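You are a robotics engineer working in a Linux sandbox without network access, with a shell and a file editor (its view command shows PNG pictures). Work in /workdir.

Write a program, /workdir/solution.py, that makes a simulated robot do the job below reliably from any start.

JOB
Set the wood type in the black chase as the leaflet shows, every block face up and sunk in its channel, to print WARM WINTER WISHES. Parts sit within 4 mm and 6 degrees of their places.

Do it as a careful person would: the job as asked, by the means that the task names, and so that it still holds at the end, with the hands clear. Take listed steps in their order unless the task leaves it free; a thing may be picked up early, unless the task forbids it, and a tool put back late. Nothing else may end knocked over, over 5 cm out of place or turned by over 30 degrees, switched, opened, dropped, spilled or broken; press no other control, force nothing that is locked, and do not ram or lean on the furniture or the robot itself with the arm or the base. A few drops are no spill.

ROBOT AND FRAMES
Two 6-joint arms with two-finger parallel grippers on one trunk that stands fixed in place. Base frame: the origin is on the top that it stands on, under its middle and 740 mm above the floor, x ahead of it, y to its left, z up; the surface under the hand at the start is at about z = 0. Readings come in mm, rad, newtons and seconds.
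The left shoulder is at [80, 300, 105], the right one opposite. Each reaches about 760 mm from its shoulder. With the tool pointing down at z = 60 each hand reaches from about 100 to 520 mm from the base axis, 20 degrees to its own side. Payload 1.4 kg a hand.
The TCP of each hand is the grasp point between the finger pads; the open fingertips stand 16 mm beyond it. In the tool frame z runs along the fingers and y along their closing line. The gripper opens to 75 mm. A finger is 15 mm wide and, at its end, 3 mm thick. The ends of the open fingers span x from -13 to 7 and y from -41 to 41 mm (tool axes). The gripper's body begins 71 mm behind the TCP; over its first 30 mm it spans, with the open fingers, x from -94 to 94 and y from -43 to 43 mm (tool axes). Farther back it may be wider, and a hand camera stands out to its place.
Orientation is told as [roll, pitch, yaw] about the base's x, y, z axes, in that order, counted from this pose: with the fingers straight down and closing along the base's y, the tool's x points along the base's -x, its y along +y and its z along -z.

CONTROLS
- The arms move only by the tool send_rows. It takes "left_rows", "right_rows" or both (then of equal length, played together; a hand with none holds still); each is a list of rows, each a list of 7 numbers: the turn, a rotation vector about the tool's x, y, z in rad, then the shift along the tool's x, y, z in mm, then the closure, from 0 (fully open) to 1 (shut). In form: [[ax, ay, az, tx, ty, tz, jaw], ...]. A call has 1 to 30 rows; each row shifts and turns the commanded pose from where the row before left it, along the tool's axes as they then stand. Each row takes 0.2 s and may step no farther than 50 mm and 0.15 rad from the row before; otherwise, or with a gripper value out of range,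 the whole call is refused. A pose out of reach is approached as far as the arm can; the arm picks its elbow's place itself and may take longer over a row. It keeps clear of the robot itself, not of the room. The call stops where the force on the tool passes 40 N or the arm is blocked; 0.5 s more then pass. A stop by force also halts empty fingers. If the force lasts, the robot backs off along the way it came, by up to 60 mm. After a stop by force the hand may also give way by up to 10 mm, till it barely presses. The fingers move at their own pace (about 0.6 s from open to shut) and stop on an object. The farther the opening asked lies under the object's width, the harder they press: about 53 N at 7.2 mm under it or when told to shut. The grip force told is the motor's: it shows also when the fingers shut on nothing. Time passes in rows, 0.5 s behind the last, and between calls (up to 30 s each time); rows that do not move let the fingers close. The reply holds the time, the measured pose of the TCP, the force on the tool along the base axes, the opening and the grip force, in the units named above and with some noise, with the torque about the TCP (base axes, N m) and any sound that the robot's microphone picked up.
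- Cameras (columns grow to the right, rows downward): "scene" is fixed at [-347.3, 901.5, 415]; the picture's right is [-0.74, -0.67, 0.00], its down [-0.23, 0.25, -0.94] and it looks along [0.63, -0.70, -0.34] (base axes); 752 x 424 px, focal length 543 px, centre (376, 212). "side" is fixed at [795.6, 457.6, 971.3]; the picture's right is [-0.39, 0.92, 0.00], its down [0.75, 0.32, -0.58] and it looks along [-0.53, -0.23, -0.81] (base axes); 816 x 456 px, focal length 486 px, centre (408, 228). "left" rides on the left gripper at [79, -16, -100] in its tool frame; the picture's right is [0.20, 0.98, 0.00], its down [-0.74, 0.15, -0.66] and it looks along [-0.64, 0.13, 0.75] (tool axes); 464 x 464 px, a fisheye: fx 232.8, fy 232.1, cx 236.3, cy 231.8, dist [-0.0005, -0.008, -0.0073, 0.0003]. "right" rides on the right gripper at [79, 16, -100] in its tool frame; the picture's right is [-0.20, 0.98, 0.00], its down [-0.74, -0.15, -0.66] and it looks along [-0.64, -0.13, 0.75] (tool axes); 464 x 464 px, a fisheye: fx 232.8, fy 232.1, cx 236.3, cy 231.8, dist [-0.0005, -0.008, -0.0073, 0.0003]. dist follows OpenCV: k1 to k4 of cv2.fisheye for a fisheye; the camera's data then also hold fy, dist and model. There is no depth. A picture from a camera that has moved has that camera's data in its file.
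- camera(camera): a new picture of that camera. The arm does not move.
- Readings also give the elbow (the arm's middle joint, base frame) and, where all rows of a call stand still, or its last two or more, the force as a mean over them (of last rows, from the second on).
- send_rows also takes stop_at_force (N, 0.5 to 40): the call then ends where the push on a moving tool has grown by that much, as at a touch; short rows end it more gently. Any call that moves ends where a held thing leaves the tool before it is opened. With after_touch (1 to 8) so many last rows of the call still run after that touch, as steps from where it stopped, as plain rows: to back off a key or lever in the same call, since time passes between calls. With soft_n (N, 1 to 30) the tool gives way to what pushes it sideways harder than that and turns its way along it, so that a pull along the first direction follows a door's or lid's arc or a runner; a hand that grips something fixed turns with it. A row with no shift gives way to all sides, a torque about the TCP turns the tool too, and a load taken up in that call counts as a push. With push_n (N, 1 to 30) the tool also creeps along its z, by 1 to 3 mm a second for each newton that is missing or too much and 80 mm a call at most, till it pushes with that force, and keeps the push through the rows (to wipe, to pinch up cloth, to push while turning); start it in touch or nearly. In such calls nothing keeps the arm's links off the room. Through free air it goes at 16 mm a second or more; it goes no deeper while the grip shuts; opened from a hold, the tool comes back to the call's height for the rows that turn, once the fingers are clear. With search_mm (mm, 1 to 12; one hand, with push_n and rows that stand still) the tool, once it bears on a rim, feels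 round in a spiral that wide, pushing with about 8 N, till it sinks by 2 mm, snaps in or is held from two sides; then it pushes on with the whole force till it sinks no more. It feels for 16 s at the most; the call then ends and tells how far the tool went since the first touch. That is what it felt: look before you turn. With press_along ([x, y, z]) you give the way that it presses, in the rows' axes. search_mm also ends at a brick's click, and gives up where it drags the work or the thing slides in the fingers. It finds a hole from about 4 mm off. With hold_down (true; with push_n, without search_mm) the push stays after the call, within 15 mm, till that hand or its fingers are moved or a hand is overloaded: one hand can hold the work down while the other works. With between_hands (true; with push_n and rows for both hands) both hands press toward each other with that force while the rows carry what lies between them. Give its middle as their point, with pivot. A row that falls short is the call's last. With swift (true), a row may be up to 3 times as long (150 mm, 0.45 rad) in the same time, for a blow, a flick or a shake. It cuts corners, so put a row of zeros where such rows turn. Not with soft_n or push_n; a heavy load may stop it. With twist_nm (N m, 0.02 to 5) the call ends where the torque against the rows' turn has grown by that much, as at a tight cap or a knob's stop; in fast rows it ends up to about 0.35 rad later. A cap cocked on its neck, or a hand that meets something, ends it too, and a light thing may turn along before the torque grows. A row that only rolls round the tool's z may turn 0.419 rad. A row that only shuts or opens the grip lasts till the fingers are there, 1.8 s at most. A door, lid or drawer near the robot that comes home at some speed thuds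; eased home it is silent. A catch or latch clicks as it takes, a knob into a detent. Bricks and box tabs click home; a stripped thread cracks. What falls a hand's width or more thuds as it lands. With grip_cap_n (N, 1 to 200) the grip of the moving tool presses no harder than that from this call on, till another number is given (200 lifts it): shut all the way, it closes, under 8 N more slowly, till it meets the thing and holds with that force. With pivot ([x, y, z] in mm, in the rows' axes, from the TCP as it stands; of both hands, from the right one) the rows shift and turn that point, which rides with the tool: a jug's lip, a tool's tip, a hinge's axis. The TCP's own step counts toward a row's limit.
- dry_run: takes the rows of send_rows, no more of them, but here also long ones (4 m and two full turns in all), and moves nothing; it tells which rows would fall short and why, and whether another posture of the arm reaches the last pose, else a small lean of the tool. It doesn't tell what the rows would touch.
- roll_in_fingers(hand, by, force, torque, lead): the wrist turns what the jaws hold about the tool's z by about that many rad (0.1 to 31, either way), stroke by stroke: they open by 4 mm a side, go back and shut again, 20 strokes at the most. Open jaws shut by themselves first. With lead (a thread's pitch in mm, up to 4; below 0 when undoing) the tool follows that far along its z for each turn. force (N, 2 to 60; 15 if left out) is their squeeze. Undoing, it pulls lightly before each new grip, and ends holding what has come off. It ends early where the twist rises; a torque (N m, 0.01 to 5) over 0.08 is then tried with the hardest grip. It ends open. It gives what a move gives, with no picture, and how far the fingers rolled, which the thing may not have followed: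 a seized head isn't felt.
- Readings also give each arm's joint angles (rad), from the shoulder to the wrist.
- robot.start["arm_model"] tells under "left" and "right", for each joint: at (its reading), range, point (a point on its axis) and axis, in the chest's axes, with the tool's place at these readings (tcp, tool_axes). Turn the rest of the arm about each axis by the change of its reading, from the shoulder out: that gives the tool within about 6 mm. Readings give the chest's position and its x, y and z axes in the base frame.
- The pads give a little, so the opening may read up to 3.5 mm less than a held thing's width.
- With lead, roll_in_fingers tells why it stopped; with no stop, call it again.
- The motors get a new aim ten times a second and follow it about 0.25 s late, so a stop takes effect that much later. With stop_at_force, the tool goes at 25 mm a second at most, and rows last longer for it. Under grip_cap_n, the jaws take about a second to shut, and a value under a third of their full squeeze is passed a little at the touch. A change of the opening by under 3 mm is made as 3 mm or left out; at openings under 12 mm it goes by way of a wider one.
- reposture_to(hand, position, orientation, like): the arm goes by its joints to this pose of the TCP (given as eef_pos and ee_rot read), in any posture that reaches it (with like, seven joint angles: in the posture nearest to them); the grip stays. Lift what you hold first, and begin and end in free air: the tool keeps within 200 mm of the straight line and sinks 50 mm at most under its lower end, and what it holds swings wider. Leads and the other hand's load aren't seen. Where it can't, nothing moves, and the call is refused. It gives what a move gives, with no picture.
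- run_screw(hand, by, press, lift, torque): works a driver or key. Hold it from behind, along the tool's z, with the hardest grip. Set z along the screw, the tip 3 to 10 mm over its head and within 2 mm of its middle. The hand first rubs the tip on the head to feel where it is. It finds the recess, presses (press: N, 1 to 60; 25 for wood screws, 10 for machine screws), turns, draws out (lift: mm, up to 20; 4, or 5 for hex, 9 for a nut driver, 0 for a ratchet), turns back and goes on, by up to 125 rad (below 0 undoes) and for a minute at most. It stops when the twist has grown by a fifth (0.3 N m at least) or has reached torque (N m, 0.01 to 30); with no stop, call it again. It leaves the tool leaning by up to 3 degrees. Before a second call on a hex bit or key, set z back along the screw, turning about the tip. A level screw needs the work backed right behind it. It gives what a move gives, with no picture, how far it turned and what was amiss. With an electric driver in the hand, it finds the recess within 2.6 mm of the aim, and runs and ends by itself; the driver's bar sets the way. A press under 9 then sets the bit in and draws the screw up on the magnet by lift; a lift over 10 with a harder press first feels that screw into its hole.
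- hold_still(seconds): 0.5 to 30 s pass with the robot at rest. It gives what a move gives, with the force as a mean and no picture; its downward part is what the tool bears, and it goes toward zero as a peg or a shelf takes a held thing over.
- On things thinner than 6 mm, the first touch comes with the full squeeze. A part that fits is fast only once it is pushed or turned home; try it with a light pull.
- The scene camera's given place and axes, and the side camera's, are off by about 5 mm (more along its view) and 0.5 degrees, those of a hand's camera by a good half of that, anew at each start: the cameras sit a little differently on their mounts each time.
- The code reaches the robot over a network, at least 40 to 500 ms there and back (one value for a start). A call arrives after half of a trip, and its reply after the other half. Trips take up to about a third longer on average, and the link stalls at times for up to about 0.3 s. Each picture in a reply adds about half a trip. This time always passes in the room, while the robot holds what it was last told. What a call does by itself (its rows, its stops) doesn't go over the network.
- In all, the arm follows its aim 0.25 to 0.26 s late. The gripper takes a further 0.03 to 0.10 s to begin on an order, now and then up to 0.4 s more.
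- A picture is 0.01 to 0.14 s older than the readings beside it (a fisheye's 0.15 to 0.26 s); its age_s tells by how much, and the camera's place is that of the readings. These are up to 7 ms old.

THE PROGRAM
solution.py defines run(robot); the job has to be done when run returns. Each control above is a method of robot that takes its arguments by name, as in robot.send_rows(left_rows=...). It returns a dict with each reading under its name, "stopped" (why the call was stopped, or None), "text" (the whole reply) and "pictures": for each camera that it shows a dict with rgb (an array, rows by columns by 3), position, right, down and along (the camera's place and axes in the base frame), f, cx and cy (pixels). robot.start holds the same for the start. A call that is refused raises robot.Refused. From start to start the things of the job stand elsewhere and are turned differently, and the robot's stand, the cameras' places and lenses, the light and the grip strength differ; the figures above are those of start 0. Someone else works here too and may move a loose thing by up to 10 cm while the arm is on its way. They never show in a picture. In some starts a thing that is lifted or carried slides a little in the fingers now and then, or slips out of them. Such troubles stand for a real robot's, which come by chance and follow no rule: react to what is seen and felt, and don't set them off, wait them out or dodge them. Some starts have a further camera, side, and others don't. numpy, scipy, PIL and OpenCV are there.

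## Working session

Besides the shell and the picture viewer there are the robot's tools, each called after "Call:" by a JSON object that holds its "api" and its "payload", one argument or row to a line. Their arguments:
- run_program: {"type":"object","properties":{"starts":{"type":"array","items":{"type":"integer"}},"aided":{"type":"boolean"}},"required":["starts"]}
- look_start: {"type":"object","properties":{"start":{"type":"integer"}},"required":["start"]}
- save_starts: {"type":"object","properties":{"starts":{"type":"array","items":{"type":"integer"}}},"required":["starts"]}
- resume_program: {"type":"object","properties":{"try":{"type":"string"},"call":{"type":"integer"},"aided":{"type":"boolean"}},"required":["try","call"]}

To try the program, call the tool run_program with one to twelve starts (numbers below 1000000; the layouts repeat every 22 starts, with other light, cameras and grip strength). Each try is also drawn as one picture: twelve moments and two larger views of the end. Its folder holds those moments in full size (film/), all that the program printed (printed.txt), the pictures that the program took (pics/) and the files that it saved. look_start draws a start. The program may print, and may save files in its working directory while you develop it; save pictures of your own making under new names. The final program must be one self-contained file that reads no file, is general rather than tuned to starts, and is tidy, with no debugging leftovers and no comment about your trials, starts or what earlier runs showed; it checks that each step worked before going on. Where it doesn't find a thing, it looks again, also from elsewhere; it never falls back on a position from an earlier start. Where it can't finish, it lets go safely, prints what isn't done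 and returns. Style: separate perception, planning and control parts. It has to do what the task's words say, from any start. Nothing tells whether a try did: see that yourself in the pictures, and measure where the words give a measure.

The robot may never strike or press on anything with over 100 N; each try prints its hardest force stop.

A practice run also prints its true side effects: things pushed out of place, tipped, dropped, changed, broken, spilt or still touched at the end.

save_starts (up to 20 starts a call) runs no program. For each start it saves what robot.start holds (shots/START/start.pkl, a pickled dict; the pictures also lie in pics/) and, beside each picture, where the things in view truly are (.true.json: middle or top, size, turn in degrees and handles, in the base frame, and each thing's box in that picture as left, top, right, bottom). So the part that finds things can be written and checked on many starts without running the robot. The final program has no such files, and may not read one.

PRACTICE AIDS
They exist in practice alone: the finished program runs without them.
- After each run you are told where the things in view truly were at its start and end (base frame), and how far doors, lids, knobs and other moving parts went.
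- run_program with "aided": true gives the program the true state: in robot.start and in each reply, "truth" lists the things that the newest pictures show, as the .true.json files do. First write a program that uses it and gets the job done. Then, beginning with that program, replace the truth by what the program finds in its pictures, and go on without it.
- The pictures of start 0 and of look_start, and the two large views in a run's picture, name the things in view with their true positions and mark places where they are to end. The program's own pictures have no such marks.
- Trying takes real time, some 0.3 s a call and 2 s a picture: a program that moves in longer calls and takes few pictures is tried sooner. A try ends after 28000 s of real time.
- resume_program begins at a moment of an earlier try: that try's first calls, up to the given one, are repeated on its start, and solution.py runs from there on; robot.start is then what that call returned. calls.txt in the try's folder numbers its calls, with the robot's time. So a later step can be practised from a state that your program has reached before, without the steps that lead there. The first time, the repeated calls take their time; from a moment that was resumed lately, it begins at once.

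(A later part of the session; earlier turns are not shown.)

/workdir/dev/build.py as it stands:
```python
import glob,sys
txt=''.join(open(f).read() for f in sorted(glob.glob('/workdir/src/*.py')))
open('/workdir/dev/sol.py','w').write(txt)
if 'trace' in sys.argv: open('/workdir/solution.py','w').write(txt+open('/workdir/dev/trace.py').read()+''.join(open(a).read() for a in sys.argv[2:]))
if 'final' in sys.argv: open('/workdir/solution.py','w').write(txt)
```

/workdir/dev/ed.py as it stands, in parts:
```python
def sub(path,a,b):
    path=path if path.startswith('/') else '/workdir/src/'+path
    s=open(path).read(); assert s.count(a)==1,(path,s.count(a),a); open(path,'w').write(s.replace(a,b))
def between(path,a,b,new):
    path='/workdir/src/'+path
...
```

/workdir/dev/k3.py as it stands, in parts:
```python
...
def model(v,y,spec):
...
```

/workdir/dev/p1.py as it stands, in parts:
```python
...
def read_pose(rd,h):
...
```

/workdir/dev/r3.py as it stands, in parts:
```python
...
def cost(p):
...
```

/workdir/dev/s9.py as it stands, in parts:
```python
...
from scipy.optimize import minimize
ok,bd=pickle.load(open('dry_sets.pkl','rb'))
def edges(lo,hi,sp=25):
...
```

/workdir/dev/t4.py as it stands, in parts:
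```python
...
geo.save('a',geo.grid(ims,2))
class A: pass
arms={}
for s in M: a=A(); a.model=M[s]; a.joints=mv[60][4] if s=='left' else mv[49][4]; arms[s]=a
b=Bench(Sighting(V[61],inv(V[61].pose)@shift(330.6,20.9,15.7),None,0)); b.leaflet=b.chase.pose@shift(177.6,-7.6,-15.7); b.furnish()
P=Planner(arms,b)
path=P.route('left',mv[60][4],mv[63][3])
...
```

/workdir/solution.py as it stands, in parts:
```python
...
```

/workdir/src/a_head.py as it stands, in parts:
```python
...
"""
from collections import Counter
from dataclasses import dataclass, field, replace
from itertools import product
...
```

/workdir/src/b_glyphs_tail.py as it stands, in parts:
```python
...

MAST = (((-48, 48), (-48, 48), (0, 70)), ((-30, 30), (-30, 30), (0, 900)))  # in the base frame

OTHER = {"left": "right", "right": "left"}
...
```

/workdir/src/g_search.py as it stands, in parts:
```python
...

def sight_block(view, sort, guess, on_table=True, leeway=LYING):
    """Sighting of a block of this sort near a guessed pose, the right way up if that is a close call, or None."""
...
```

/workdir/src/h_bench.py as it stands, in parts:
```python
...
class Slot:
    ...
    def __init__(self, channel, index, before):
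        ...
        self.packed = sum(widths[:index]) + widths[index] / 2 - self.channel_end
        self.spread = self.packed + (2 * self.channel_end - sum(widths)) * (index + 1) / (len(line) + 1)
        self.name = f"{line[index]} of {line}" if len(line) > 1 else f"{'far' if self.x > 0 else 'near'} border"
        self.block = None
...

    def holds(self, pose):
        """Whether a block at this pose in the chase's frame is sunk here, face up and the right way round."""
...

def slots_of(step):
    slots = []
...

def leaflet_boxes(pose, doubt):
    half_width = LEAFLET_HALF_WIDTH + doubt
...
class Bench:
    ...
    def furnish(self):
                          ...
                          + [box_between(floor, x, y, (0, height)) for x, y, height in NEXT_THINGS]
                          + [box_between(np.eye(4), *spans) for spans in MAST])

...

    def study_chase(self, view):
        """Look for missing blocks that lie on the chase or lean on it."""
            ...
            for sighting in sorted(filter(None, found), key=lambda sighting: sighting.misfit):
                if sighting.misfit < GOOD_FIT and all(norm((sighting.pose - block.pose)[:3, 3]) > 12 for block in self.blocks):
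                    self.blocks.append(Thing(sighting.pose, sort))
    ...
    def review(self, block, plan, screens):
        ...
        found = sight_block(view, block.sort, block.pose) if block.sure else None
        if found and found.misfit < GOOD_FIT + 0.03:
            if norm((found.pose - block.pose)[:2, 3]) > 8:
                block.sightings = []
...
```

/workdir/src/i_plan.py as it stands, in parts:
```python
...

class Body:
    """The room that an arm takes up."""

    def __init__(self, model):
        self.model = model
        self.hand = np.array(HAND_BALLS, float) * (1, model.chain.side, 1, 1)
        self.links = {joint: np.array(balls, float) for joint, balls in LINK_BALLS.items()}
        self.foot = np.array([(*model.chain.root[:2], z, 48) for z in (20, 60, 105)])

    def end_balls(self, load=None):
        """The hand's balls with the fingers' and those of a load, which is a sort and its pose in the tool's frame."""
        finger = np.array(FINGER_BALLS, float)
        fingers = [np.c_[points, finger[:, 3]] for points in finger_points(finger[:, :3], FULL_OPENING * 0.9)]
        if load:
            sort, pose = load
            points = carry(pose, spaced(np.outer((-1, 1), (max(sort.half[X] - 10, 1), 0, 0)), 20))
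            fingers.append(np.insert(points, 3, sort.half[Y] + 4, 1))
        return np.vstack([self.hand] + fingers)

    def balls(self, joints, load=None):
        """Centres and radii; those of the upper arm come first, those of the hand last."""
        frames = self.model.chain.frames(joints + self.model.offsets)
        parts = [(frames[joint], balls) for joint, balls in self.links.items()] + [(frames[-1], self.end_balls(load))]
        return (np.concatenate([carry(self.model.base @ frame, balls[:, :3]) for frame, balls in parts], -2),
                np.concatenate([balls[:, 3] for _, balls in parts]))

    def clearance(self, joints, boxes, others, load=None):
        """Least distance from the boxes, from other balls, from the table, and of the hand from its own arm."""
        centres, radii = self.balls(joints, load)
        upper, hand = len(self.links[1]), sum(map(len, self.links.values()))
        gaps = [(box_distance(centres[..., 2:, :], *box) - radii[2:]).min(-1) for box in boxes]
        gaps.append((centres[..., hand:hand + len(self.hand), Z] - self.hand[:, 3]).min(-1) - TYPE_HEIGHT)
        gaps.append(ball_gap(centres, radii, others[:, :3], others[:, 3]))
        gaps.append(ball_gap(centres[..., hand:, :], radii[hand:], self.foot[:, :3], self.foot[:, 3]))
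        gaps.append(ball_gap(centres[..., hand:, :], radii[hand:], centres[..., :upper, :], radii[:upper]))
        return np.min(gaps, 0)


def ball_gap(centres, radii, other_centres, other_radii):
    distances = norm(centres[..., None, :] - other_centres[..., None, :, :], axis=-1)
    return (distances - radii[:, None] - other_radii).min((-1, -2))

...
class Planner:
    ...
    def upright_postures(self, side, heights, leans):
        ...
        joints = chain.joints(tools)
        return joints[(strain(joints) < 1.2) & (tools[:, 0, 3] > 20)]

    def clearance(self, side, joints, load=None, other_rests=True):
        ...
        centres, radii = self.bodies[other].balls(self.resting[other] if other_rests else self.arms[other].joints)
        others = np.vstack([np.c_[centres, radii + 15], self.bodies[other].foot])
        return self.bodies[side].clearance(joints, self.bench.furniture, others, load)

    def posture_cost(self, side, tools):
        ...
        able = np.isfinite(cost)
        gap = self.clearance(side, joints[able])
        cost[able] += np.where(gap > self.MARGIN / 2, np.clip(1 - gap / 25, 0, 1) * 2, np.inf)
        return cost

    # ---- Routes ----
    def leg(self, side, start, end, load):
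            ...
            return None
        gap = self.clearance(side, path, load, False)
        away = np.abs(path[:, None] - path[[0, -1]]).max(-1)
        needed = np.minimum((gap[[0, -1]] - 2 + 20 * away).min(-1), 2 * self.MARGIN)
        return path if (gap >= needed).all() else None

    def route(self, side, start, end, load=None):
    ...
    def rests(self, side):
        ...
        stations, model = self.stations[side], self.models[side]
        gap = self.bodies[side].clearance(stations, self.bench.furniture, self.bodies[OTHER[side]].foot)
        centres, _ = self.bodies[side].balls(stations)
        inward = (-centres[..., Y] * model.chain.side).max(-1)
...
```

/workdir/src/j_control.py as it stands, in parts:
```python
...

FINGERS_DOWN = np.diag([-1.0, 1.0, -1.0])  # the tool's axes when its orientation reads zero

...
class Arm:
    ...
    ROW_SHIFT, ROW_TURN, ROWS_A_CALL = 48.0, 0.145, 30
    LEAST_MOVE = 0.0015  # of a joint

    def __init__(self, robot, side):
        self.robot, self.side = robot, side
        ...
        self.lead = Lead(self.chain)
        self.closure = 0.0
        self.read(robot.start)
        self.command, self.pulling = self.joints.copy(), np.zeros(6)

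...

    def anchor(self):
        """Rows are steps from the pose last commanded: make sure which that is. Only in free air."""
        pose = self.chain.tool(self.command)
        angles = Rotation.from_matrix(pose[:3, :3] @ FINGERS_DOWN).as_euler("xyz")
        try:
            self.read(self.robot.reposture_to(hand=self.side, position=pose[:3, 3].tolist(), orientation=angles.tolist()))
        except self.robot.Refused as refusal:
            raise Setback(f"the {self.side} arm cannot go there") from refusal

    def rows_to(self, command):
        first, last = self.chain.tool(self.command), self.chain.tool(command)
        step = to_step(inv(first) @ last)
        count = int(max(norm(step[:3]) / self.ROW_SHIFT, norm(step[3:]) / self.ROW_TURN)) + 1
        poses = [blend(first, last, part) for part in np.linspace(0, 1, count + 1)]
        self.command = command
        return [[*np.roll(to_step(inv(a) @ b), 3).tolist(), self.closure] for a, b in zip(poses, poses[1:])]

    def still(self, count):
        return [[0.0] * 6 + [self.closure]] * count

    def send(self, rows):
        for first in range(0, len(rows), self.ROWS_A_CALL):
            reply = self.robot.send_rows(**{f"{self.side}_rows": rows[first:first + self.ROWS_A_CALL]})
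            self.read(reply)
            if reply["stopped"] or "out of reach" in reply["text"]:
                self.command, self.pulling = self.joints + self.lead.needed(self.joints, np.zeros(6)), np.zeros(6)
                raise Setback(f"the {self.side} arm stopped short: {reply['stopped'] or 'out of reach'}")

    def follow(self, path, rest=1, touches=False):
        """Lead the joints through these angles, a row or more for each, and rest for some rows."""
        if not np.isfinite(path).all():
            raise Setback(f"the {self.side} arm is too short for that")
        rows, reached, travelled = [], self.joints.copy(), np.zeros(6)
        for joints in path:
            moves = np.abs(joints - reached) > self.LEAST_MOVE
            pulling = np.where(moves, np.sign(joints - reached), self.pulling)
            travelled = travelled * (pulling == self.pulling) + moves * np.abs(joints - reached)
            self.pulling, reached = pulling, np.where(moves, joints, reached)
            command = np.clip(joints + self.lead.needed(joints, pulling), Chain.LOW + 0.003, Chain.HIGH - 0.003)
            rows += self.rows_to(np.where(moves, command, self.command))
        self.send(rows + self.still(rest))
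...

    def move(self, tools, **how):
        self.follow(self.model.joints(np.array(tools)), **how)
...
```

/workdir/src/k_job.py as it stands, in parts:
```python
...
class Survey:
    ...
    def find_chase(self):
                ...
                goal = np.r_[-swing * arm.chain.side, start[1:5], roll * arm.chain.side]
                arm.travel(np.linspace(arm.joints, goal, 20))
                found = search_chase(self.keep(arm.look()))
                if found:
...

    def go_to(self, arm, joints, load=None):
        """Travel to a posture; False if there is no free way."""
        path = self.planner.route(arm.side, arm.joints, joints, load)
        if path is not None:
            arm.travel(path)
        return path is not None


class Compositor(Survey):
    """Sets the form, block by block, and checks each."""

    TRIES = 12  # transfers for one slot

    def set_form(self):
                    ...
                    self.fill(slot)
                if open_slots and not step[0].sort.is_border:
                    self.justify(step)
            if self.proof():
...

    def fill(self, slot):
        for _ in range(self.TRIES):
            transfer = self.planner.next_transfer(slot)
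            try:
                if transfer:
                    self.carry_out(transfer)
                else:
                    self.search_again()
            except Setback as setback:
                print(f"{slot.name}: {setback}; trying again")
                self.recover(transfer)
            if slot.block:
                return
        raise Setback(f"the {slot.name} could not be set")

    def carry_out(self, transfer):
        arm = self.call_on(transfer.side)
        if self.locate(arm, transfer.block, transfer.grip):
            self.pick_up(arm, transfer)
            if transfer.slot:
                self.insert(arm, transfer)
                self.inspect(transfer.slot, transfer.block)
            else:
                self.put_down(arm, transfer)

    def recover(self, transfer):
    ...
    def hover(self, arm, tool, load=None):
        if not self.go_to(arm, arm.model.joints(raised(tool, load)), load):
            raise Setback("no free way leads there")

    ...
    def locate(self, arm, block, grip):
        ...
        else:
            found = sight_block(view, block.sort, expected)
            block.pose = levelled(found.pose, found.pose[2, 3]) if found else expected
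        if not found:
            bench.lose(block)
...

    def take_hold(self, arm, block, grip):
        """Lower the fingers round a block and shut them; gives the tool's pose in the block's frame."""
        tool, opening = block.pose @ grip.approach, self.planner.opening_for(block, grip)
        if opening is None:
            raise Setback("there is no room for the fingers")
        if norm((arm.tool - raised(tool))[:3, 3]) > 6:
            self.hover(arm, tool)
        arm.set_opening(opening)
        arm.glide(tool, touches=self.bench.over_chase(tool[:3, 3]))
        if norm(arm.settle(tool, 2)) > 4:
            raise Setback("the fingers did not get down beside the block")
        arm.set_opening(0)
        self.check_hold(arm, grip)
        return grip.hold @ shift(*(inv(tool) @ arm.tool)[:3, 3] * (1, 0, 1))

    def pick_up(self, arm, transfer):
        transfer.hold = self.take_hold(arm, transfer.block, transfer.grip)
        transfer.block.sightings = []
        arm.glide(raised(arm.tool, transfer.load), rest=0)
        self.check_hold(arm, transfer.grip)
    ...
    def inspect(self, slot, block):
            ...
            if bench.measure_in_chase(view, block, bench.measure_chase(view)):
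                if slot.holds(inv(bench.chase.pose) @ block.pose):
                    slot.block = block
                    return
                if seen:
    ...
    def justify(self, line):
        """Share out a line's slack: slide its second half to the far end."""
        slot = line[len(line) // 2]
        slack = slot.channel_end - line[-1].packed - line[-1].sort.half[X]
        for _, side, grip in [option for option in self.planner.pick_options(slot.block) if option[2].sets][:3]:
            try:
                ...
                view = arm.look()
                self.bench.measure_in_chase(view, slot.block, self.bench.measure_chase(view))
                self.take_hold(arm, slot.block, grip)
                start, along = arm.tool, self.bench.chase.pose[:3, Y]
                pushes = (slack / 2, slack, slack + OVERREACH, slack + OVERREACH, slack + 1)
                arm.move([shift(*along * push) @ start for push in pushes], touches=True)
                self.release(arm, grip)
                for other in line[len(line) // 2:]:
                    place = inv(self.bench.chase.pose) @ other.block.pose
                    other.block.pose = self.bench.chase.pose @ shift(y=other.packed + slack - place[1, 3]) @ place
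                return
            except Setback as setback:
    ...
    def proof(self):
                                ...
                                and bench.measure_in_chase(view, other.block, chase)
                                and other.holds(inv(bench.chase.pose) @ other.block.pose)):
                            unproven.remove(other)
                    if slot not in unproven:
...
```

```bash
cd /workdir/dev; for f in s7.py s8.py s9.py; do echo "## $f"; cat $f; done; python3 - <<'E'
import pickle
d=pickle.load(open('dry_sets.pkl','rb')); print(type(d), {k:(type(v),len(v)) for k,v in d.items()} if isinstance(d,dict) else [np.shape(x) for x in d] if 0 else len(d))
J,out=pickle.load(open('../runs/013_start22/dry.pkl','rb'))
import collections,re
print(collections.Counter(re.sub(r'\d+','N',re.sub(r'(N, )+','',re.sub(r'\d+','N',o[3])))[:260] for o in out).most_common(12))
E
```

```text
## s7.py
from s2 import *
from scipy.optimize import minimize
ok,bd=pickle.load(open('dry_sets.pkl','rb'))
print(len(ok),len(bd),set(j for _,_,j in ok))
def prep(L):
    C=[]
    for s,q,j in L:
        c,r=B[s].balls(q); 
        T=Ms[s].tool(q); n=len(FINGER_BALLS); d=(75*(1-j)-67.5)/2
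        c[-2*n:-n]+=T[:3,1]*d; c[-n:]-=T[:3,1]*d
        C.append(c*(1,Ms[s].chain.side,1)); 
    return np.array(C)[:,6:],r[6:],np.array(C)[:,:6]
Co,r,Uo=prep(ok); Cb,_,Ub=prep(bd)
O=np.array([(0,0,z) for z in (0,50,100,150)]+[(60,300,z) for z in (0,50,100,150)]+[(60,-300,z) for z in (0,50,100,150)])
def dist(C,U):
    D=norm(C[:,:,None]-O,axis=-1); D[:,:5,4:8]=999
    return np.concatenate([D,np.where(np.arange(C.shape[1])[:,None]>=10,norm(C[:,:,None]-U[:,None,:4],axis=-1),999)],-1)
Do,Db=dist(Co,Uo),dist(Cb,Ub); keep=(Do-r[:,None]).min((1,2))<130; Do=Do[keep]; print(len(Do),len(Db))
G=np.r_[[0]*5,1,1,1,2,2,[3]*9,4,4,4,[5,5,6,6,6,6,7,7]*2]
def gaps(D,p,free,full=False):
    R=np.r_[p[:8],p[4:8],p[8:12]]; rr=r+(p[12:][G] if free else 0)
    g=D-rr[:,None]-R
    return g if full else g.min((1,2))
def loss(p,free):
    return (np.logaddexp(0,-gaps(Do,p,free)/3).sum()*0.5+np.logaddexp(0,(gaps(Db,p,free)+2)/3).sum())+(0.002*(p[12:]**2).sum() if free else 0)
if __name__=='__main__':
 for free in (False,True):
    p=np.r_[50,45,30,10,60,60,55,30,45,40,35,30,np.zeros(8 if free else 0)]
    for _ in range(2): p=minimize(loss,p,args=(free,),method='L-BFGS-B',options=dict(eps=0.3,maxiter=60)).x
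    print(p.round(),loss(p,free)); g=gaps(Db,p,free); print('bad',np.sort(g)[::-1][:25].round()); g2=gaps(Do,p,free); print('ok',np.sort(g2)[:200:8].round())
    for i in np.argsort(-g)[:10]: print('  bad',round(g[i]),np.unravel_index(gaps(Db[i:i+1],p,free,True)[0].argmin(),Db.shape[1:]),bd[i][0],bd[i][1].round(2),Ms[bd[i][0]].tool(bd[i][1])[:3,3].round())
    print(Counter(tuple(map(int,np.unravel_index(gaps(Do[i:i+1],p,free,True)[0].argmin(),Db.shape[1:]))) for i in np.argsort(g2)[:60]))
## s8.py
from s7 import *
def prep2(L):
    c,r_,U=prep(L); return c,U
def sd_box(P,c,h):
    q=np.abs(P-c)-h; return norm(np.maximum(q,0),axis=-1)+np.minimum(q.max(-1),0)
def sd_cap(P,a,b):
    t=np.clip(((P-a)*(b-a)).sum(-1)/((b-a)**2).sum(-1),0,1); return norm(P-a-t[...,None]*(b-a),axis=-1)
Ck=Co[keep]; Uk=Uo[keep]
def G2(C,U,p,full=False):
    rr=r+p[13:][G]
    g=[]
    g.append(sd_cap(C,np.array([0,0,0.]),np.array([0,0,p[0]]))-p[1])
    for k,y in enumerate((300,-300)):
        a=sd_box(C,np.array([60,y,0.]),p[2:5])-p[5]; b=sd_cap(C,np.array([60,y,0.]),np.array([60,y,p[6]]))-p[7]
        if k==0: a[:,:5]=999; b[:,:5]=999
        g+=[a,b]
    u=sd_cap(C,U[:,None,0],U[:,None,5])-p[8]; u[:,:10]=999; g.append(u)
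    u=norm(C-U[:,None,0],axis=-1)-p[9]; u[:,:10]=999; g.append(u)
    g=np.stack(g,-1)-rr[:,None]
    return g if full else g.min((1,2))
p=np.r_[40,50,20,80,10,30,80,55,35,50,0,0,0,np.zeros(8)].astype(float)
sel=np.argsort(G2(Ck,Uk,p))[:2500]; Ck=Ck[sel];Uk=Uk[sel]
def loss2(p): return np.logaddexp(0,-G2(Ck,Uk,p)/2).sum()*0.5+np.logaddexp(0,(G2(Cb,Ub,p)+2)/2).sum()+0.002*(p[13:]**2).sum()
for _ in range(2): p=minimize(loss2,p,method='L-BFGS-B',options=dict(eps=0.3,maxiter=40)).x
print(p.round(),loss2(p)); g=G2(Cb,Ub,p); print('bad',np.sort(g)[::-1][:25].round()); g2=G2(Ck,Uk,p); print('ok',np.sort(g2)[:200:8].round())
for i in np.argsort(-g)[:10]: print('  bad',round(g[i]),tuple(map(int,np.unravel_index(G2(Cb[i:i+1],Ub[i:i+1],p,True)[0].argmin(),(len(r),7)))),bd[i][0],bd[i][1].round(2),Ms[bd[i][0]].tool(bd[i][1])[:3,3].round())
print(Counter(tuple(map(int,np.unravel_index(G2(Ck[i:i+1],Uk[i:i+1],p,True)[0].argmin(),(len(r),7)))) for i in np.argsort(g2)[:60]))
print(Counter(int(G2(Cb[i:i+1],Ub[i:i+1],p,True)[0].min(0).argmin()) for i in range(len(Cb))))
## s9.py
from s2 import *
from scipy.optimize import minimize
ok,bd=pickle.load(open('dry_sets.pkl','rb'))
def edges(lo,hi,sp=25):
    c=np.array(list(product(*zip(lo,hi))),float); return np.vstack([spaced(c[[i,j]],sp) for i in range(8) for j in range(i) if bin(i^j).count('1')==1])
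fb=np.unique(edges((-90,0,-66),(8,25,16),34).round(1),axis=0)
hb=np.array(HAND_BALLS,float); lb=np.array(LINK_BALLS[4],float); fg=np.array(FINGER_BALLS,float)
def prep(L):
    C=[];U=[]
    for s,q,j in L:
        F=Ms[s].chain.frames(q); sd=Ms[s].chain.side; o=75*(1-j)
        c=np.vstack([carry(F[4],lb[:,:3]),carry(F[-1],hb[:,:3]*(1,sd,1)),carry(F[-1],np.vstack(finger_points(fg[:,:3],o))),carry(F[-1],np.vstack(finger_points(fb,o)))])
        C.append(c*(1,sd,1)); U.append(carry(F[1],[(0,0,0),(0,0,264)])*(1,sd,1))
    return np.float32(C),np.float32(U)
r=np.r_[lb[:,3],hb[:,3],fg[:,3],fg[:,3],np.zeros(2*len(fb))]
low=np.tile((fb[:,0]<-30)&(fb[:,2]>-30),2)
G=np.r_[0,0,0,1,1,[2]*9,3,3,3,[4]*16,np.where(low,6,5)]
Co,Uo=prep(ok); Cb,Ub=prep(bd)
def sd_box(P,c,h):
    q=np.abs(P-np.float32(c))-np.float32(h); return norm(np.maximum(q,0),axis=-1)+np.minimum(q.max(-1),0)
def sd_cap(P,a,b):
    a=np.float32(a);b=np.float32(b)
    t=np.clip(((P-a)*(b-a)).sum(-1)/((b-a)**2).sum(-1),0,1); return norm(P-a-t[...,None]*(b-a),axis=-1)
def G2(C,U,p,full=False):
    rr=r+p[14:][G]
    g=[sd_box(C,(0,0,0),p[[0,0,1]])-p[2], sd_cap(C,(0,0,0),(p[3],0,p[4]))-p[5]]
    for y in (300,-300):
        g+=[np.minimum(sd_box(C,(60,y,0),p[6:9])-p[9],sd_cap(C,(60,y,0),(60,y,p[10]))-p[11])]
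    u=sd_cap(C,U[:,None,0],U[:,None,1])-p[12]; u[:,:5]=999; g.append(u)
    g=np.stack(g,-1)-rr[:,None]
    return g if full else g.min((1,2))
p=np.r_[30,30,15,0,120,20,30,95,40,10,80,45,40,0,np.zeros(5),-5,-20].astype(float)
sel=np.argsort(G2(Co,Uo,p))[:1300]; Ck=Co[sel];Uk=Uo[sel]
def loss2(p): return np.logaddexp(0,-G2(Ck,Uk,p)/2).sum()*0.5+np.logaddexp(0,(G2(Cb,Ub,p)+2)/2).sum()+0.002*(p[14:]**2).sum()
for _ in range(2): p=minimize(loss2,p,method='L-BFGS-B',options=dict(eps=0.3,maxiter=30)).x
print(p.round(),loss2(p)); g=G2(Cb,Ub,p); print('bad',np.sort(g)[::-1][:25].round()); g2=G2(Co,Uo,p); print('ok',np.sort(g2)[:200:8].round())
w=lambda C,U,i:(lambda k:(int(G[k[0]]),int(k[1])))(np.unravel_index(G2(C[i:i+1],U[i:i+1],p,True)[0].argmin(),(len(r),5)))
for i in np.argsort(-g)[:8]: print('  bad',round(g[i]),w(Cb,Ub,i),bd[i][0],bd[i][1].round(2),Ms[bd[i][0]].tool(bd[i][1])[:3,3].round())
print(Counter(w(Co,Uo,i) for i in np.argsort(g2)[:60])); print(Counter(w(Cb,Ub,i) for i in range(len(Cb))))
<class 'tuple'> 2
[('every row is in reach', 492), ("left hand would fall short: row N (row N: the arm would meet the robot's body; short by N.N mm and N.N rad; no clear posture reaches the last pose from here)", 40), ("right hand would fall short: row N (row N: the arm would meet the robot's body; short by N.N mm and N.N rad; no clear posture reaches the last pose from here)", 40), ("right hand would fall short: row N (row N: the arm would meet the robot's body; short by N.N mm and N.N rad; no clear posture reaches the last pose from here; it does with the tool turned by [N.N.N.N] rad about the base axes)", 12), ("left hand would fall short: row N (row N: the arm would meet the robot's body; short by N.N mm and N.N rad; no clear posture reaches the last pose from here; it does with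 the tool turned by [-N.N.N.N] rad about the base axes)", 11), ("right hand would fall short: row N (row N: the arm would meet the robot's body; short by N.N mm and N.N rad; no clear posture reaches the last pose from here; it does with the tool turned by [-N.N.N.N] rad about the base axes)", 10), ("right hand would fall short: row N (row N: the arm would meet the robot's body; short by N.N mm and N.N rad; no clear posture reaches the last pose from here; it does with the tool turned by [-N.N.-N.N] rad about the base axes)", 9), ("left hand would fall short: row N (row N: the arm would meet the robot's body; short by N.N mm and N.N rad; no clear posture reaches the last pose from here; it does with the tool turned by [-N.N.-N.N] rad about the base axes)", 8), ('right hand would fall short: row N (row N: the arm would meet the other arm; short by N.N mm and N.N rad; no clear posture reaches the last pose from here)', 8), ("left hand would fall short: row N (row N: the arm would meet the robot's body; short by N.N mm and N.N rad; no clear posture reaches the last pose from here; it does with the tool turned by [N.N.N.N] rad about the base axes)", 7), ('left hand would fall short: row N (row N: the arm would meet the other arm; short by N.N mm and N.N rad; no clear posture reaches the last pose from here)', 7), ("left hand would fall short: row N (row N: the arm would meet the robot's body; short by N.N mm and N.N rad; no clear posture reaches the last pose from here; it does with the tool turned by [-N.-N.-N.N] rad about the base axes)", 6)]
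```

```bash
cd /workdir/dev; cat s2.py | head -30; grep -l "next_transfer" *.py; python3 - <<'E'
import pickle,re
J,out=pickle.load(open('../runs/013_start22/dry.pkl','rb'))
n=[list(map(int,re.findall(r'\d+',o[3].split('(')[0]))) for o in out if 'short' in o[3]]
print(min(min(x) for x in n),max(max(x) for x in n)); print([o[3][:120] for o in out if 'short' in o[3]][:3])
import collections
print(collections.Counter(re.search(r'row \d+: ([^;]*)',o[3])[1] for o in out if 'short' in o[3]))
sh=[float(re.search(r'short by ([\d.]+) mm',o[3])[1]) for o in out if 'short' in o[3]]; print(sorted(sh)[:12])
E
```

```text
from tr import *
import re
J,out=pickle.load(open('/workdir/runs/013_start22/dry.pkl','rb'))
st=geo.start(0); Ms={s:ArmModel(s,st['pictures'][s],read_pose(st,s)) for s in OTHER}; B={s:Body(m) for s,m in Ms.items()}
mast=[box_between(np.eye(4),*sp) for sp in MAST]
def parts(s,q):
    b=B[s]; c,r=b.balls(q); up=len(b.links[1]); h=sum(map(len,b.links.values())); o=B[OTHER[s]]; oc,orr=o.balls(J[OTHER[s]])
    G={'mast':np.min([box_distance(c,*x)-r for x in mast],0),
       'own':np.where(np.arange(len(r))>=h-3,(norm(c[:,None]-b.foot[:,:3],axis=-1)-r[:,None]-b.foot[:,3]).min(1),999),
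       'upper':np.where(np.arange(len(r))>=h,(norm(c[:,None]-c[:up],axis=-1)-r[:,None]-r[:up]).min(1),999),
       'ofoot':(norm(c[:,None]-o.foot[:,:3],axis=-1)-r[:,None]-o.foot[:,3]).min(1),
       'other':(norm(c[:,None]-oc,axis=-1)-r[:,None]-orr).min(1)}
    k=min(G,key=lambda k:G[k].min()); return k,G[k].argmin(),G[k].min()
if __name__=='__main__':
  bad={};good={}
  for s,p,j,t in out:
    m=re.search(r'\(row (\d+): the arm would meet the (\w+)',t)
    if m:
        k=int(m[1]); a=parts(s,p[k-1]); b=parts(s,p[k]); bad.setdefault((m[2],b[0]),[]).append((round(b[2]),round(a[2]),int(b[1])))
    else:
        a=min((parts(s,q) for q in p[8:]),key=lambda x:x[2]); good.setdefault(a[0],[]).append((round(a[2]),int(a[1])))
  for k,v in bad.items(): print(k,len(v),' '.join(f'{a}:{c}' for a,b,c in sorted(v)))
  for k,v in good.items(): print('ok',k,len(v),' '.join(f'{a}:{c}' for a,c in sorted(v)[:40]))
last_solution.py
p1.py
sol.py
trace.py
13 30
["left hand would fall short: row 23, 24, 25, 26, 27, 28, 29, 30 (row 23: the arm would meet the robot's body; short by 12", "left hand would fall short: row 26, 27 (row 26: the arm would meet the robot's body; short by 3.0 mm and 0.0 rad; no cle", "left hand would fall short: row 20, 21, 22, 23, 24, 25, 26, 27 (row 20: the arm would meet the robot's body; short by 9."]
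Counter({"the arm would meet the robot's body": 178, 'the arm would meet the other arm': 30})
[3.0, 3.0, 3.0, 3.0, 3.0, 3.0, 3.0, 3.0, 3.0, 3.0, 3.0, 3.0]
```

```bash
cd /workdir/dev; cat p1.py; python3 - <<'E'
from ed import *
sub('a_head.py','from collections import Counter','import re\nfrom collections import Counter')
# ---- trunk facts
sub('b_glyphs_tail.py','''MAST = (((-48, 48), (-48, 48), (0, 70)), ((-30, 30), (-30, 30), (0, 900)))  # in the base frame
''','''# The robot's trunk in the base frame: the feet of the mast and of the arms as boxes, the posts on them as balls.
FEET = (((-41, 41), (-41, 41), (0, 50)), ((26, 94), (199, 401), (0, 61)), ((26, 94), (-401, -199), (0, 61)))
POSTS = [(-0.18 * z, 0, z, 28) for z in range(40, 400, 25)] + [(60, y, z, 48) for y in (300, -300) for z in (50, 81, 105)]
''')
sub('h_bench.py','''                          + [box_between(np.eye(4), *spans) for spans in MAST])''','''                          + FOOT_BOXES)''')
sub('h_bench.py','''def leaflet_boxes(pose, doubt):''','''FOOT_BOXES = [box_between(np.eye(4), *spans) for spans in FEET]


def leaflet_boxes(pose, doubt):''')
between('i_plan.py','class Body:','def ball_gap','''class Body:
    """The room that an arm takes up."""

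    def __init__(self, model):
        self.model = model
        self.hand = np.array(HAND_BALLS, float) * (1, model.chain.side, 1, 1)
        self.links = {joint: np.array(balls, float) for joint, balls in LINK_BALLS.items()}
        self.posts = np.array(POSTS, float)

    def end_balls(self, load=None, finger=FINGER_BALLS):
        """The hand's balls with the fingers' and those of a load, which is a sort and its pose in the tool's frame."""
        finger = np.array(finger, float)
        fingers = [np.c_[points, finger[:, 3]] for points in finger_points(finger[:, :3], FULL_OPENING * 0.9)]
        if load:
            sort, pose = load
            points = carry(pose, spaced(np.outer((-1, 1), (max(sort.half[X] - 10, 1), 0, 0)), 20))
            fingers.append(np.insert(points, 3, sort.half[Y] + 4, 1))
        return np.vstack([self.hand] + fingers)

    def balls(self, joints, load=None):
        """Centres and radii; those of the upper arm come first, those of the hand last."""
        frames = self.model.chain.frames(joints + self.model.offsets)
        parts = [(frames[joint], balls) for joint, balls in self.links.items()] + [(frames[-1], self.end_balls(load))]
        return (np.concatenate([carry(self.model.base @ frame, balls[:, :3]) for frame, balls in parts], -2),
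                np.concatenate([balls[:, 3] for _, balls in parts]))

    def clearance(self, joints, boxes, others, load=None):
        """Least distance from the boxes, from other balls, from the table, and of the hand from the robot itself."""
        centres, radii = self.balls(joints, load)
        upper, hand = len(self.links[1]), sum(map(len, self.links.values()))
        gaps = [(box_distance(centres[..., 2:, :], *box) - radii[2:]).min(-1) for box in boxes]
        gaps.append((centres[..., hand:hand + len(self.hand), Z] - self.hand[:, 3]).min(-1) - TYPE_HEIGHT)
        gaps.append(ball_gap(centres, radii, others[:, :3], others[:, 3]))
        gaps.append(ball_gap(centres[..., upper:, :], radii[upper:], self.posts[:, :3], self.posts[:, 3]))
        gaps.append(ball_gap(centres[..., hand:, :], radii[hand:], centres[..., :upper, :], radii[:upper]))
        return np.min(gaps, 0)

    def shyness(self, joints):
        """About how far the hand lies beyond where the robot stops it for fear of its own body; negative before that."""
        frames = self.model.chain.frames(joints)
        guard = self.end_balls(finger=FINGER_BALLS + [(8, 25, 16, 0)])
        centres, radii = carry(frames[-1], guard[:, :3]), guard[:, 3] + 4
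        radii[:len(self.hand)] += np.where(self.hand[:, X] < 0, 11, -13)
        gaps = [(box_distance(centres, *box) - radii).min(-1) for box in FOOT_BOXES]
        gaps.append(ball_gap(centres, radii, self.posts[:, :3], self.posts[:, 3]))
        gaps.append(ball_gap(centres, radii, carry(frames[1], self.links[1][:, :3]), self.links[1][:, 3] + 4))
        return -np.min(gaps, 0)


''')
sub('i_plan.py','''        others = np.vstack([np.c_[centres, radii + 15], self.bodies[other].foot])
        return self.bodies[side].clearance(joints, self.bench.furniture, others, load)
''','''        return self.bodies[side].clearance(joints, self.bench.furniture, np.c_[centres, radii + 20], load)

    def barred(self, side, joints, radius):
        """Whether the hand is near a pose that the robot has refused it."""
        marks = [(0, 0, 0), (-90, 0, -80), (0, 60, -80)]
        points = carry(self.models[side].chain.tool(joints), marks)
        gaps = [norm(points - carry(pose, marks), axis=-1).max(-1) for pose in self.arms[side].barred]
        return np.min(gaps + [np.full(joints.shape[:-1], np.inf)], 0) < radius
''')
sub('i_plan.py','''        gap = self.clearance(side, joints[able])
        cost[able] += np.where(gap > self.MARGIN / 2, np.clip(1 - gap / 25, 0, 1) * 2, np.inf)
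        return cost
''','''        gap, shyness = self.clearance(side, joints[able]), self.bodies[side].shyness(joints[able])
        free = (gap > self.MARGIN / 2) & (shyness < 15) & ~self.barred(side, joints[able], 14)
        cost[able] += np.where(free, np.clip(1 - gap / 25, 0, 1) * 2 + np.maximum(1 + shyness / 20, 0) ** 2 * 4, np.inf)
        return cost
''')
sub('i_plan.py','''        gap = self.clearance(side, path, load, False)
        away = np.abs(path[:, None] - path[[0, -1]]).max(-1)
        needed = np.minimum((gap[[0, -1]] - 2 + 20 * away).min(-1), 2 * self.MARGIN)
        return path if (gap >= needed).all() else None
''','''        gaps = np.stack([self.clearance(side, path, load, False), -self.bodies[side].shyness(path)], 1)
        away = np.abs(path[:, None] - path[[0, -1]]).max(-1)
        needed = np.minimum((gaps[[0, -1]] - 2 + 20 * away[..., None]).min(1), 2 * self.MARGIN)
        barred = self.barred(side, path, np.clip(100 * away.min(1), 0, 30))
        return path if (gaps >= needed).all() and not barred.any() else None
''')
sub('i_plan.py','''        gap = self.bodies[side].clearance(stations, self.bench.furniture, self.bodies[OTHER[side]].foot)
''','''        gap = self.bodies[side].clearance(stations, self.bench.furniture, self.bodies[side].posts[:1])
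''')
sub('i_plan.py','''        return joints[(strain(joints) < 1.2) & (tools[:, 0, 3] > 20)]''','''        joints = joints[(strain(joints) < 1.2) & (tools[:, 0, 3] > 20)]
        return joints[self.bodies[side].shyness(joints) < -20]''')
# ---- control
sub('j_control.py','''FINGERS_DOWN =''','''class Blocked(Setback):
    """A move was not begun, as its way is not free."""


FINGERS_DOWN =''')
sub('j_control.py','''        self.closure = 0.0
        self.read(robot.start)''','''        self.closure = 0.0
        self.barred = []  # poses, as read, that the robot has refused
        self.read(robot.start)''')
between('j_control.py','    def anchor(self):','    def move(self','''    def anchor(self):
        """Rows are steps from the pose last commanded: make sure which that is. Only in free air."""
        pose = self.chain.tool(self.command)
        angles = Rotation.from_matrix(pose[:3, :3] @ FINGERS_DOWN).as_euler("xyz")
        try:
            self.read(self.robot.reposture_to(hand=self.side, position=pose[:3, 3].tolist(), orientation=angles.tolist()))
        except self.robot.Refused:
            self.guess_command()

    def guess_command(self):
        self.pulling = np.zeros(6)
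        self.command = self.joints + self.lead.needed(self.joints, self.pulling)

    def rows(self, poses):
        return [[*np.roll(to_step(inv(a) @ b), 3).tolist(), self.closure] for a, b in zip(poses, poses[1:])]

    def still(self, count):
        return [[0.0] * 6 + [self.closure]] * count

    def rehearse(self, poses):
        """Ask the robot whether it would go through these commanded poses."""
        poses = poses[np.unique(np.linspace(0, len(poses) - 1, self.ROWS_A_CALL + 1).round().astype(int))]
        try:
            verdict = self.robot.dry_run(**{f"{self.side}_rows": self.rows(poses)})["text"]
        except self.robot.Refused as refusal:
            raise Blocked("the way is too long") from refusal
        short = re.findall(r"\\d+", verdict.split("(")[0]) if "fall short" in verdict else []
        if short and (int(short[0]) > 1 or int(short[-1]) == len(poses) - 1):
            self.barred += [poses[int(row)] for row in short]
            raise Blocked(f"the {self.side} arm would come too near the robot itself")

    def send(self, rows):
        for first in range(0, len(rows), self.ROWS_A_CALL):
            reply = self.robot.send_rows(**{f"{self.side}_rows": rows[first:first + self.ROWS_A_CALL]})
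            self.read(reply)
            if reply["stopped"] or "out of reach" in reply["text"]:
                self.guess_command()
                raise Setback(f"the {self.side} arm stopped short: {reply['stopped'] or 'out of reach'}")

    def follow(self, path, rest=1, touches=False):
        """Lead the joints through these angles, a row or more for each, and rest; whether they got about there."""
        if not np.isfinite(path).all():
            raise Setback(f"the {self.side} arm is too short for that")
        command, pulling, reached, travelled = self.command, self.pulling, self.joints, np.zeros(6)
        poses = [self.chain.tool(command)]
        for joints in path:
            moves = np.abs(joints - reached) > self.LEAST_MOVE
            before, pulling = pulling, np.where(moves, np.sign(joints - reached), pulling)
            travelled = travelled * (pulling == before) + moves * np.abs(joints - reached)
            ahead = np.clip(joints + self.lead.needed(joints, pulling), Chain.LOW + 0.003, Chain.HIGH - 0.003)
            command, reached = np.where(moves, ahead, command), np.where(moves, joints, reached)
            first, last = poses[-1], self.chain.tool(command)
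            step = to_step(inv(first) @ last)
            count = int(max(norm(step[:3]) / self.ROW_SHIFT, norm(step[3:]) / self.ROW_TURN)) + 1
            poses += [blend(first, last, part) for part in np.linspace(0, 1, count + 1)[1:]]
        if not touches:
            self.rehearse(np.array(poses))
        self.command, self.pulling = command, pulling
        self.send(self.rows(poses) + self.still(rest))
        arrived = (np.abs(self.joints - path[-1]) < self.GREATEST_MISS).all()
        if arrived and not touches:
            self.lead.learn(command, self.joints, pulling, travelled > 0.015)
        return arrived

    def travel(self, path):
        """Go along a finely spaced way through free air at a brisk pace, easing in and out."""
        tools = self.chain.tool(path)
        turns = Rotation.from_matrix(tools[:, :3, :3])
        effort = np.maximum(norm(np.diff(tools[:, :3, 3], axis=0), axis=1) / 40,
                            (turns[:-1].inv() * turns[1:]).magnitude() / 0.125)
        effort = np.r_[0, np.cumsum(effort + 1e-9)]
        count = int(effort[-1]) + 1
        marks = np.unique(np.r_[0.35, np.arange(1, count + 1), count - 0.45, count - 0.12]) * effort[-1] / count
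        if not self.follow(np.stack([np.interp(marks, effort, angles) for angles in path.T], 1), rest=2):
            self.anchor()

''')
sub('j_control.py','''    LEAST_MOVE = 0.0015  # of a joint
''','''    LEAST_MOVE = 0.0015  # of a joint
    GREATEST_MISS = (0.02, 0.045, 0.045, 0.045, 0.045, 0.03)  # that sag and friction account for
''')
# ---- job
between('k_job.py','    def go_to(self','class Compositor','''    def go_to(self, arm, joints, load=None):
        """Travel to a posture; False if there is no free way."""
        for _ in range(4):
            path = self.planner.route(arm.side, arm.joints, joints, load)
            if path is None:
                break
            with suppress(Blocked):
                arm.travel(path)
                return True
        return False


''')
sub('a_head.py','from dataclasses','from contextlib import suppress\nfrom dataclasses')
sub('k_job.py','''            raise Setback("no free way leads there")''','''            raise Blocked("no free way leads there")''')
sub('k_job.py','''                arm.travel(np.linspace(arm.joints, goal, 20))
''','''                with suppress(Blocked):
                    arm.travel(np.linspace(arm.joints, goal, 20))
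''')
between('k_job.py','    def fill(self','    def carry_out','''    def fill(self, slot):
        tries = 0
        while slot.block is None:
            if tries >= self.TRIES:
                raise Setback(f"the {slot.name} could not be set")
            transfer, tries = self.planner.next_transfer(slot), tries + 1
            try:
                if transfer:
                    self.carry_out(transfer)
                else:
                    self.search_again()
            except Setback as setback:
                print(f"{slot.name}: {setback}; trying again")
                tries -= 0.75 * isinstance(setback, Blocked)
                self.recover(transfer)

''')
sub('k_job.py','''            found = sight_block(view, block.sort, expected)
            block.pose = levelled''','''            found = sight_block(view, block.sort, expected)
            found = None if found is None or mistaken(found) else found
            block.pose = levelled''')
between('k_job.py','    def take_hold','    def pick_up','''    def take_hold(self, arm, block, grip):
        """Lower the fingers round a block and shut them; gives the tool's pose in the block's frame."""
        planned, opening = block.pose @ grip.approach, self.planner.opening_for(block, grip)
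        if opening is None:
            raise Blocked("there is no room for the fingers")
        on_chase = self.bench.over_chase(planned[:3, 3])
        tool = raised(planned, height=CHASE_TOP + 1.5) if on_chase else planned
        if norm((arm.tool - raised(tool))[:3, 3]) > 6:
            self.hover(arm, tool)
        arm.set_opening(opening)
        arm.glide(tool, touches=on_chase)
        miss = arm.settle(tool, 2)
        if norm(miss[:2]) > 4 or lowest(arm.tool) > block.pose[2, 3] + TYPE_HEIGHT / 2 - RELIEF - 4:
            raise Setback("the fingers did not get down beside the block")
        arm.set_opening(0)
        self.check_hold(arm, grip)
        return grip.hold @ shift(*(inv(planned) @ arm.tool)[:3, 3] * (1, 0, 1))

''')
sub('k_job.py','''        if self.locate(arm, transfer.block, transfer.grip):
            self.pick_up(arm, transfer)
            if transfer.slot:
                self.insert(arm, transfer)
                self.inspect(transfer.slot, transfer.block)
            else:
                self.put_down(arm, transfer)
''','''        if self.locate(arm, transfer.block, transfer.grip):
            self.pick_up(arm, transfer)
            if transfer.slot:
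                self.insert(arm, transfer)
                self.inspect(transfer.slot, transfer.block)
            else:
                self.put_down(arm, transfer)
''')
sub('k_job.py','''                if slot.holds(inv(bench.chase.pose) @ block.pose):
                    slot.block = block
                    return''','''                if slot.holds(inv(bench.chase.pose) @ block.pose):
                    slot.block = block
                    return bench.seat(slot)''')
sub('k_job.py','''                                and other.holds(inv(bench.chase.pose) @ other.block.pose)):
                            unproven.remove(other)''','''                                and other.holds(inv(bench.chase.pose) @ other.block.pose, 1.7)):
                            bench.seat(other)
                            unproven.remove(other)''')
sub('k_job.py','''                if open_slots and not step[0].sort.is_border:
                    self.justify(step)''','''                if open_slots and not step[0].sort.is_border and step[-1].slack > 3:
                    self.justify(step)''')
sub('k_job.py','''        slot = line[len(line) // 2]
        slack = slot.channel_end - line[-1].packed - line[-1].sort.half[X]
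''','''        slot = line[len(line) // 2]
''')
sub('k_job.py','''                self.bench.measure_in_chase(view, slot.block, self.bench.measure_chase(view))
                self.take_hold''','''                self.bench.measure_in_chase(view, slot.block, self.bench.measure_chase(view))
                self.bench.seat(slot)
                self.take_hold''')
sub('k_job.py','''                pushes = (slack / 2, slack, slack + OVERREACH, slack + OVERREACH, slack + 1)
''','''                pushes = slot.slack + np.array([-2, 0, OVERREACH, OVERREACH, 1])
''')
sub('k_job.py','''                    place = inv(self.bench.chase.pose) @ other.block.pose
                    other.block.pose = self.bench.chase.pose @ shift(y=other.packed + slack - place[1, 3]) @ place
''','''                    self.bench.seat(other, other.packed + other.slack)
''')
sub('h_bench.py','''        self.spread = self.packed + (2 * self.channel_end - sum(widths)) * (index + 1) / (len(line) + 1)
''','''        self.slack = 2 * self.channel_end - sum(widths)
        self.spread = self.packed + self.slack * (index + 1) / (len(line) + 1)
''')
between('h_bench.py','    def holds(self','def slots_of','''    def holds(self, pose, leniency=1.0):
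        """Whether a block at this pose in the chase's frame is sunk here, face up and the right way round."""
        offset = inv(self.pose()) @ pose
        misses = np.abs(np.r_[offset[:3, 3], offset[2, :2]])
        right_way = offset[0, X] > 0 or self.sort.name in EITHER_WAY_UP + NEARLY_EITHER_WAY_UP
        allowed = np.array([10, 2.8, 3.3, min(0.2, 3 / self.sort.half[X]), 0.14]) * leniency
        return right_way and offset[2, Z] > 0 and (misses < allowed).all()


''')
sub('h_bench.py','''    def study_chase(self, view):''','''    def seat(self, slot, y=None):
        """A slot's block can only lie sunk and straight, within its line's slack; by default about where it was seen."""
        place = inv(self.chase.pose) @ slot.block.pose
        y = np.clip(place[1, 3] if y is None else y, slot.packed, slot.packed + slot.slack)
        slot.block.pose = self.chase.pose @ slot.pose(y) @ turn(Z, np.pi * (place[1, X] > 0))

    def study_chase(self, view):''')
sub('h_bench.py','''                if sighting.misfit < GOOD_FIT and all(norm((sighting.pose - block.pose)[:3, 3]) > 12 for block in self.blocks):''','''                if sighting.misfit < GOOD_FIT and all(box_distance(sighting.pose[:3, 3], *block.box) > 5 for block in self.blocks):''')
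sub('h_bench.py','''        if found and found.misfit < GOOD_FIT + 0.03:
''','''        if found and found.misfit > FINE_FIT and mistaken(found):
            self.blocks.remove(block)
        elif found and found.misfit < GOOD_FIT + 0.03:
''')
sub('g_search.py','''def sight_block(view, sort, guess''','''def mistaken(sighting):
    """Whether a block on the table is of another sort than it was sighted as."""
    view, place = sighting.view, sighting.pose[:3, 3]
    plan = Overhead(view, STENCILS.HEIGHT, 2, 1.3 * (view.pose[2, 3] - STENCILS.HEIGHT))
    guesses = [] if sighting.sort.is_border else STENCILS.guesses_at(plan, np.r_[place[:2], STENCILS.HEIGHT])
    rival, sure = identify(view, guesses)
    return (rival is not None and rival.sort is not sighting.sort and box_distance(place, rival.pose, rival.sort.half) < 0
            and (sure or rival.misfit < 0.8 * sighting.misfit))


def sight_block(view, sort, guess''')
E
python3 build.py; python3 -c "import sol"
```

```text
import geo,pickle,time,sys
from sol import *
np.set_printoptions(linewidth=200,suppress=True,precision=2)
def read_pose(rd,h):
    T=shift(*rd[h+'_eef_pos']); T[:3,:3]=Rotation.from_euler('xyz',rd[h+'_ee_rot']).as_matrix()@np.diag([-1,1,-1]); return T
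C=pickle.load(open('chase_xy.pkl','rb'))
def world(s):
    st=geo.start(s); models={h:ArmModel(h,st['pictures'][h],read_pose(st,h)) for h in('left','right')}
    class S: pose=shift(C[s][0],C[s][1],15.7)
    b=Bench(S); b.leaflet=levelled(b.chase.pose,0)@shift(163); b.furnish()
    for t in geo.truth(s):
        n=t['name']; n='=' if 'border' in n else '*' if 'star' in n else n.split()[1].upper() if n.startswith('letter') else None
        if n: b.blocks.append(Thing(shift(*t['centre'][:2],11.5)@turn(Z,np.radians(t['yaw'])),SORTS[n]))
    b.bare[:]=True
    P=Planner(models,b)
    for h in models: P.resting[h]=P.rests(h)[0]
    return st,models,b,P
if __name__=='__main__':
  for s in map(int,sys.argv[1:]):
    st,models,b,P=world(s); t=time.time(); out=[]
    for slot in b.slots:
        if not any(k.sort is slot.sort for k in b.loose):
            out.append(slot.sort.name.lower()+('' if P.set_options(slot) else '[NOSET]')); continue
        txt=slot.sort.name
        for _ in range(3):
            T=P.next_transfer(slot)
            if T is None: txt+='[NONE %d %s]'%(len(P.set_options(slot)),[(k.pose[:2,3].round().tolist(),len(P.pick_options(k))) for k in b.loose if k.sort is slot.sort]); break
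            load=(slot.sort,inv(T.grip.hold)); m=models[T.side]
            q0,q1=(m.joints(raised(p@T.grip.hold,load)) for p in(T.block.pose@T.grip.approach@inv(T.grip.hold),T.goal))
            if P.route(T.side,P.resting[T.side],q0) is None or P.route(T.side,q0,q1,load) is None: txt+='[NOROUTE]'
            txt+=T.side[0]+('%.0f'%T.cost if T.cost>5 else ''); T.block.pose=T.goal
            if T.slot: slot.block=T.block; break
        out.append(txt)
    print(s,round(C[s][1]),[models[h].tool(P.resting[h])[:2,3].round().tolist() for h in models],' '.join(out),round(time.time()-t))
```

```bash
cd /workdir/dev; python3 - <<'E'
from ed import *
sub('i_plan.py','self.bodies[side].posts[:1])','np.empty((0, 4)))')
sub('i_plan.py','''- other_radii).min((-1, -2))''','''- other_radii).min((-1, -2), initial=np.inf)''')
sub('/workdir/dev/p1.py','''    P=Planner(models,b)
    for h in models: P.resting[h]=P.rests(h)[0]''','''    class A: pass
    arms={}
    for h in models: a=A(); a.model=models[h]; a.joints=models[h].chain.joints(read_pose(st,h)); a.barred=[]; arms[h]=a
    P=Planner(arms,b)
    for h in models: P.resting[h]=arms[h].joints=P.rests(h)[0]''')
sub('/workdir/dev/p1.py','''            txt+=T.side[0]+('%.0f'%T.cost if T.cost>5 else '');''','''            sh=max(P.bodies[T.side].shyness(m.joints(np.array([raised(x),x]))).max() for x in (T.block.pose@T.grip.approach,T.goal@T.grip.hold))
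            txt+=T.side[0]+('%.0f'%T.cost if T.cost>7 else '')+('{%d}'%sh if sh>-12 else '');''')
sub('/workdir/dev/p1.py','shift(163)','shift(172)')
E
python3 build.py; (timeout 550 python3 p1.py 0 1 2 3 4 5 6 7 8 9 > o1.txt 2>&1 &  timeout 550 python3 p1.py 10 11 12 13 14 15 16 17 18 19 > o2.txt 2>&1; wait); cat o1.txt o2.txt
```

```text
0 220 [[206.0, 355.0], [206.0, -355.0]] =l =r *l Wl Arl Rl Ml{-1} *l Wl Il Nrl Tl El Rl Wll Il7l s h e s 14
1 108 [[206.0, 355.0], [206.0, -355.0]] =rl =l *r Wl Arl Rl Ml *rl Wl Il Nll Trl El Rll Wr Il{-3} s h e s 18
2 -82 [[256.0, 300.0], [206.0, -355.0]] =r =l *r Wr Ar Rlr Mlr *r Wlr Ir Nr Tr El Rl7l Wrr Ir s h e s 13
3 -186 [[93.0, 493.0], [206.0, -355.0]] =r =[NOROUTE]l *r Wr Ar{-11} Rr Mr *rr Wr Ir Nr7{1} Tr E[NOROUTE]lr Rr Wrr Ir s h e s 17
4 12 [[206.0, 355.0], [206.0, -355.0]] =l =r *r Wr Arr Rl Mll *rl Wlr Il Nrr Trl Ell Rll Wl9l Ir9r s h e s 23
5 110 [[206.0, 355.0], [206.0, -355.0]] =l =r *r Wl Al Rl Ml * Wrl Il Nl{-10} Tl El Rl Wl13l Ir Sl h e s 16
6 220 [[206.0, 355.0], [206.0, -355.0]] =l =rl *l Wl Al Rl Ml *rl Wl Il Nl Tl El Rl8l Wrl Il s h e s 15
7 220 [[206.0, 355.0], [206.0, -355.0]] =l =l *l Wl Al Rl Ml *l Wl Il Nl Tl El Rll Wrl Irl s h e s 8
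8 -192 [[93.0, 493.0], [206.0, -355.0]] =r =[NOROUTE]l *r Wr Ar Rr M[NOROUTE]lr *r7r Wr8r Ir Nr Tr Er R[NOROUTE]lr Wr9{-7}r Ir s h e s 27
9 -180 [[93.0, 493.0], [206.0, -355.0]] =r =r *r Wr Ar Rr Mr *r Wr{-8} Ir Nr Tr E[NOROUTE]lr R[NOROUTE]lr W[NOROUTE]lr I[NOROUTE]l9r s h e s 21
10 30 [[206.0, 355.0], [206.0, -355.0]] =l =r *r Wrr Arr Rll Mll *rl Wll Ir Nrr Tll Ell Rll Wll Il s h e s 18
11 -82 [[256.0, 300.0], [206.0, -355.0]] =r =l *r Wr Ar{-4} Rrr Ml *r Wr{-9} Ir Nr Trr El R[NOROUTE]r8r Wlr Ir8r s h e s 19
12 14 [[206.0, 355.0], [206.0, -355.0]] =l =r *r Wl Ar Rl8l Ml *l Wl Ir Nrr Tl El Rl8l Wrr Il s h e s 11
13 -48 [[206.0, 355.0], [206.0, -355.0]] =r =l *r Wr Arr Rl Mrr *r10{-8}l Wlr Ir Nr Tr El Rl12l Wlr Il s h e s 13
14 208 [[206.0, 355.0], [206.0, -355.0]] =l =rl *l Wl Arl Rl Ml *rl Wl Il Nl Tl El Rl14l Wl Il9l s h e s 16
15 168 [[206.0, 355.0], [206.0, -355.0]] =ll =r *l Wl Al Rl Ml *rl Wl Il Nl Tl El Rl Wl14l Ill s h e s 14
16 122 [[206.0, 355.0], [206.0, -355.0]] =l =r *r Wl Arl Rl Ml *ll Wl Il Nl Trl El10{-8}l Rl7{-10}l Wll Il s h e s 18
17 12 [[206.0, 355.0], [206.0, -355.0]] =l =r *r Wl Ar Rl Ml{2} *rl Wrr Ir Nr9{-8}r Tr Ell Rll Wl7l Il{0} s h e s 21
18 124 [[206.0, 355.0], [206.0, -355.0]] =l =r *l Wl Arl Rl Ml *l Wll Ir Nrl Tl El15{-3}l Rl Wl10l Ill s h e s 15
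19 -16 [[206.0, 355.0], [206.0, -355.0]] =l =r9r *r Wr Ar Rl Ml *rl Wl Ir Nr Tr El Rll Wl Il s h e s 10
```

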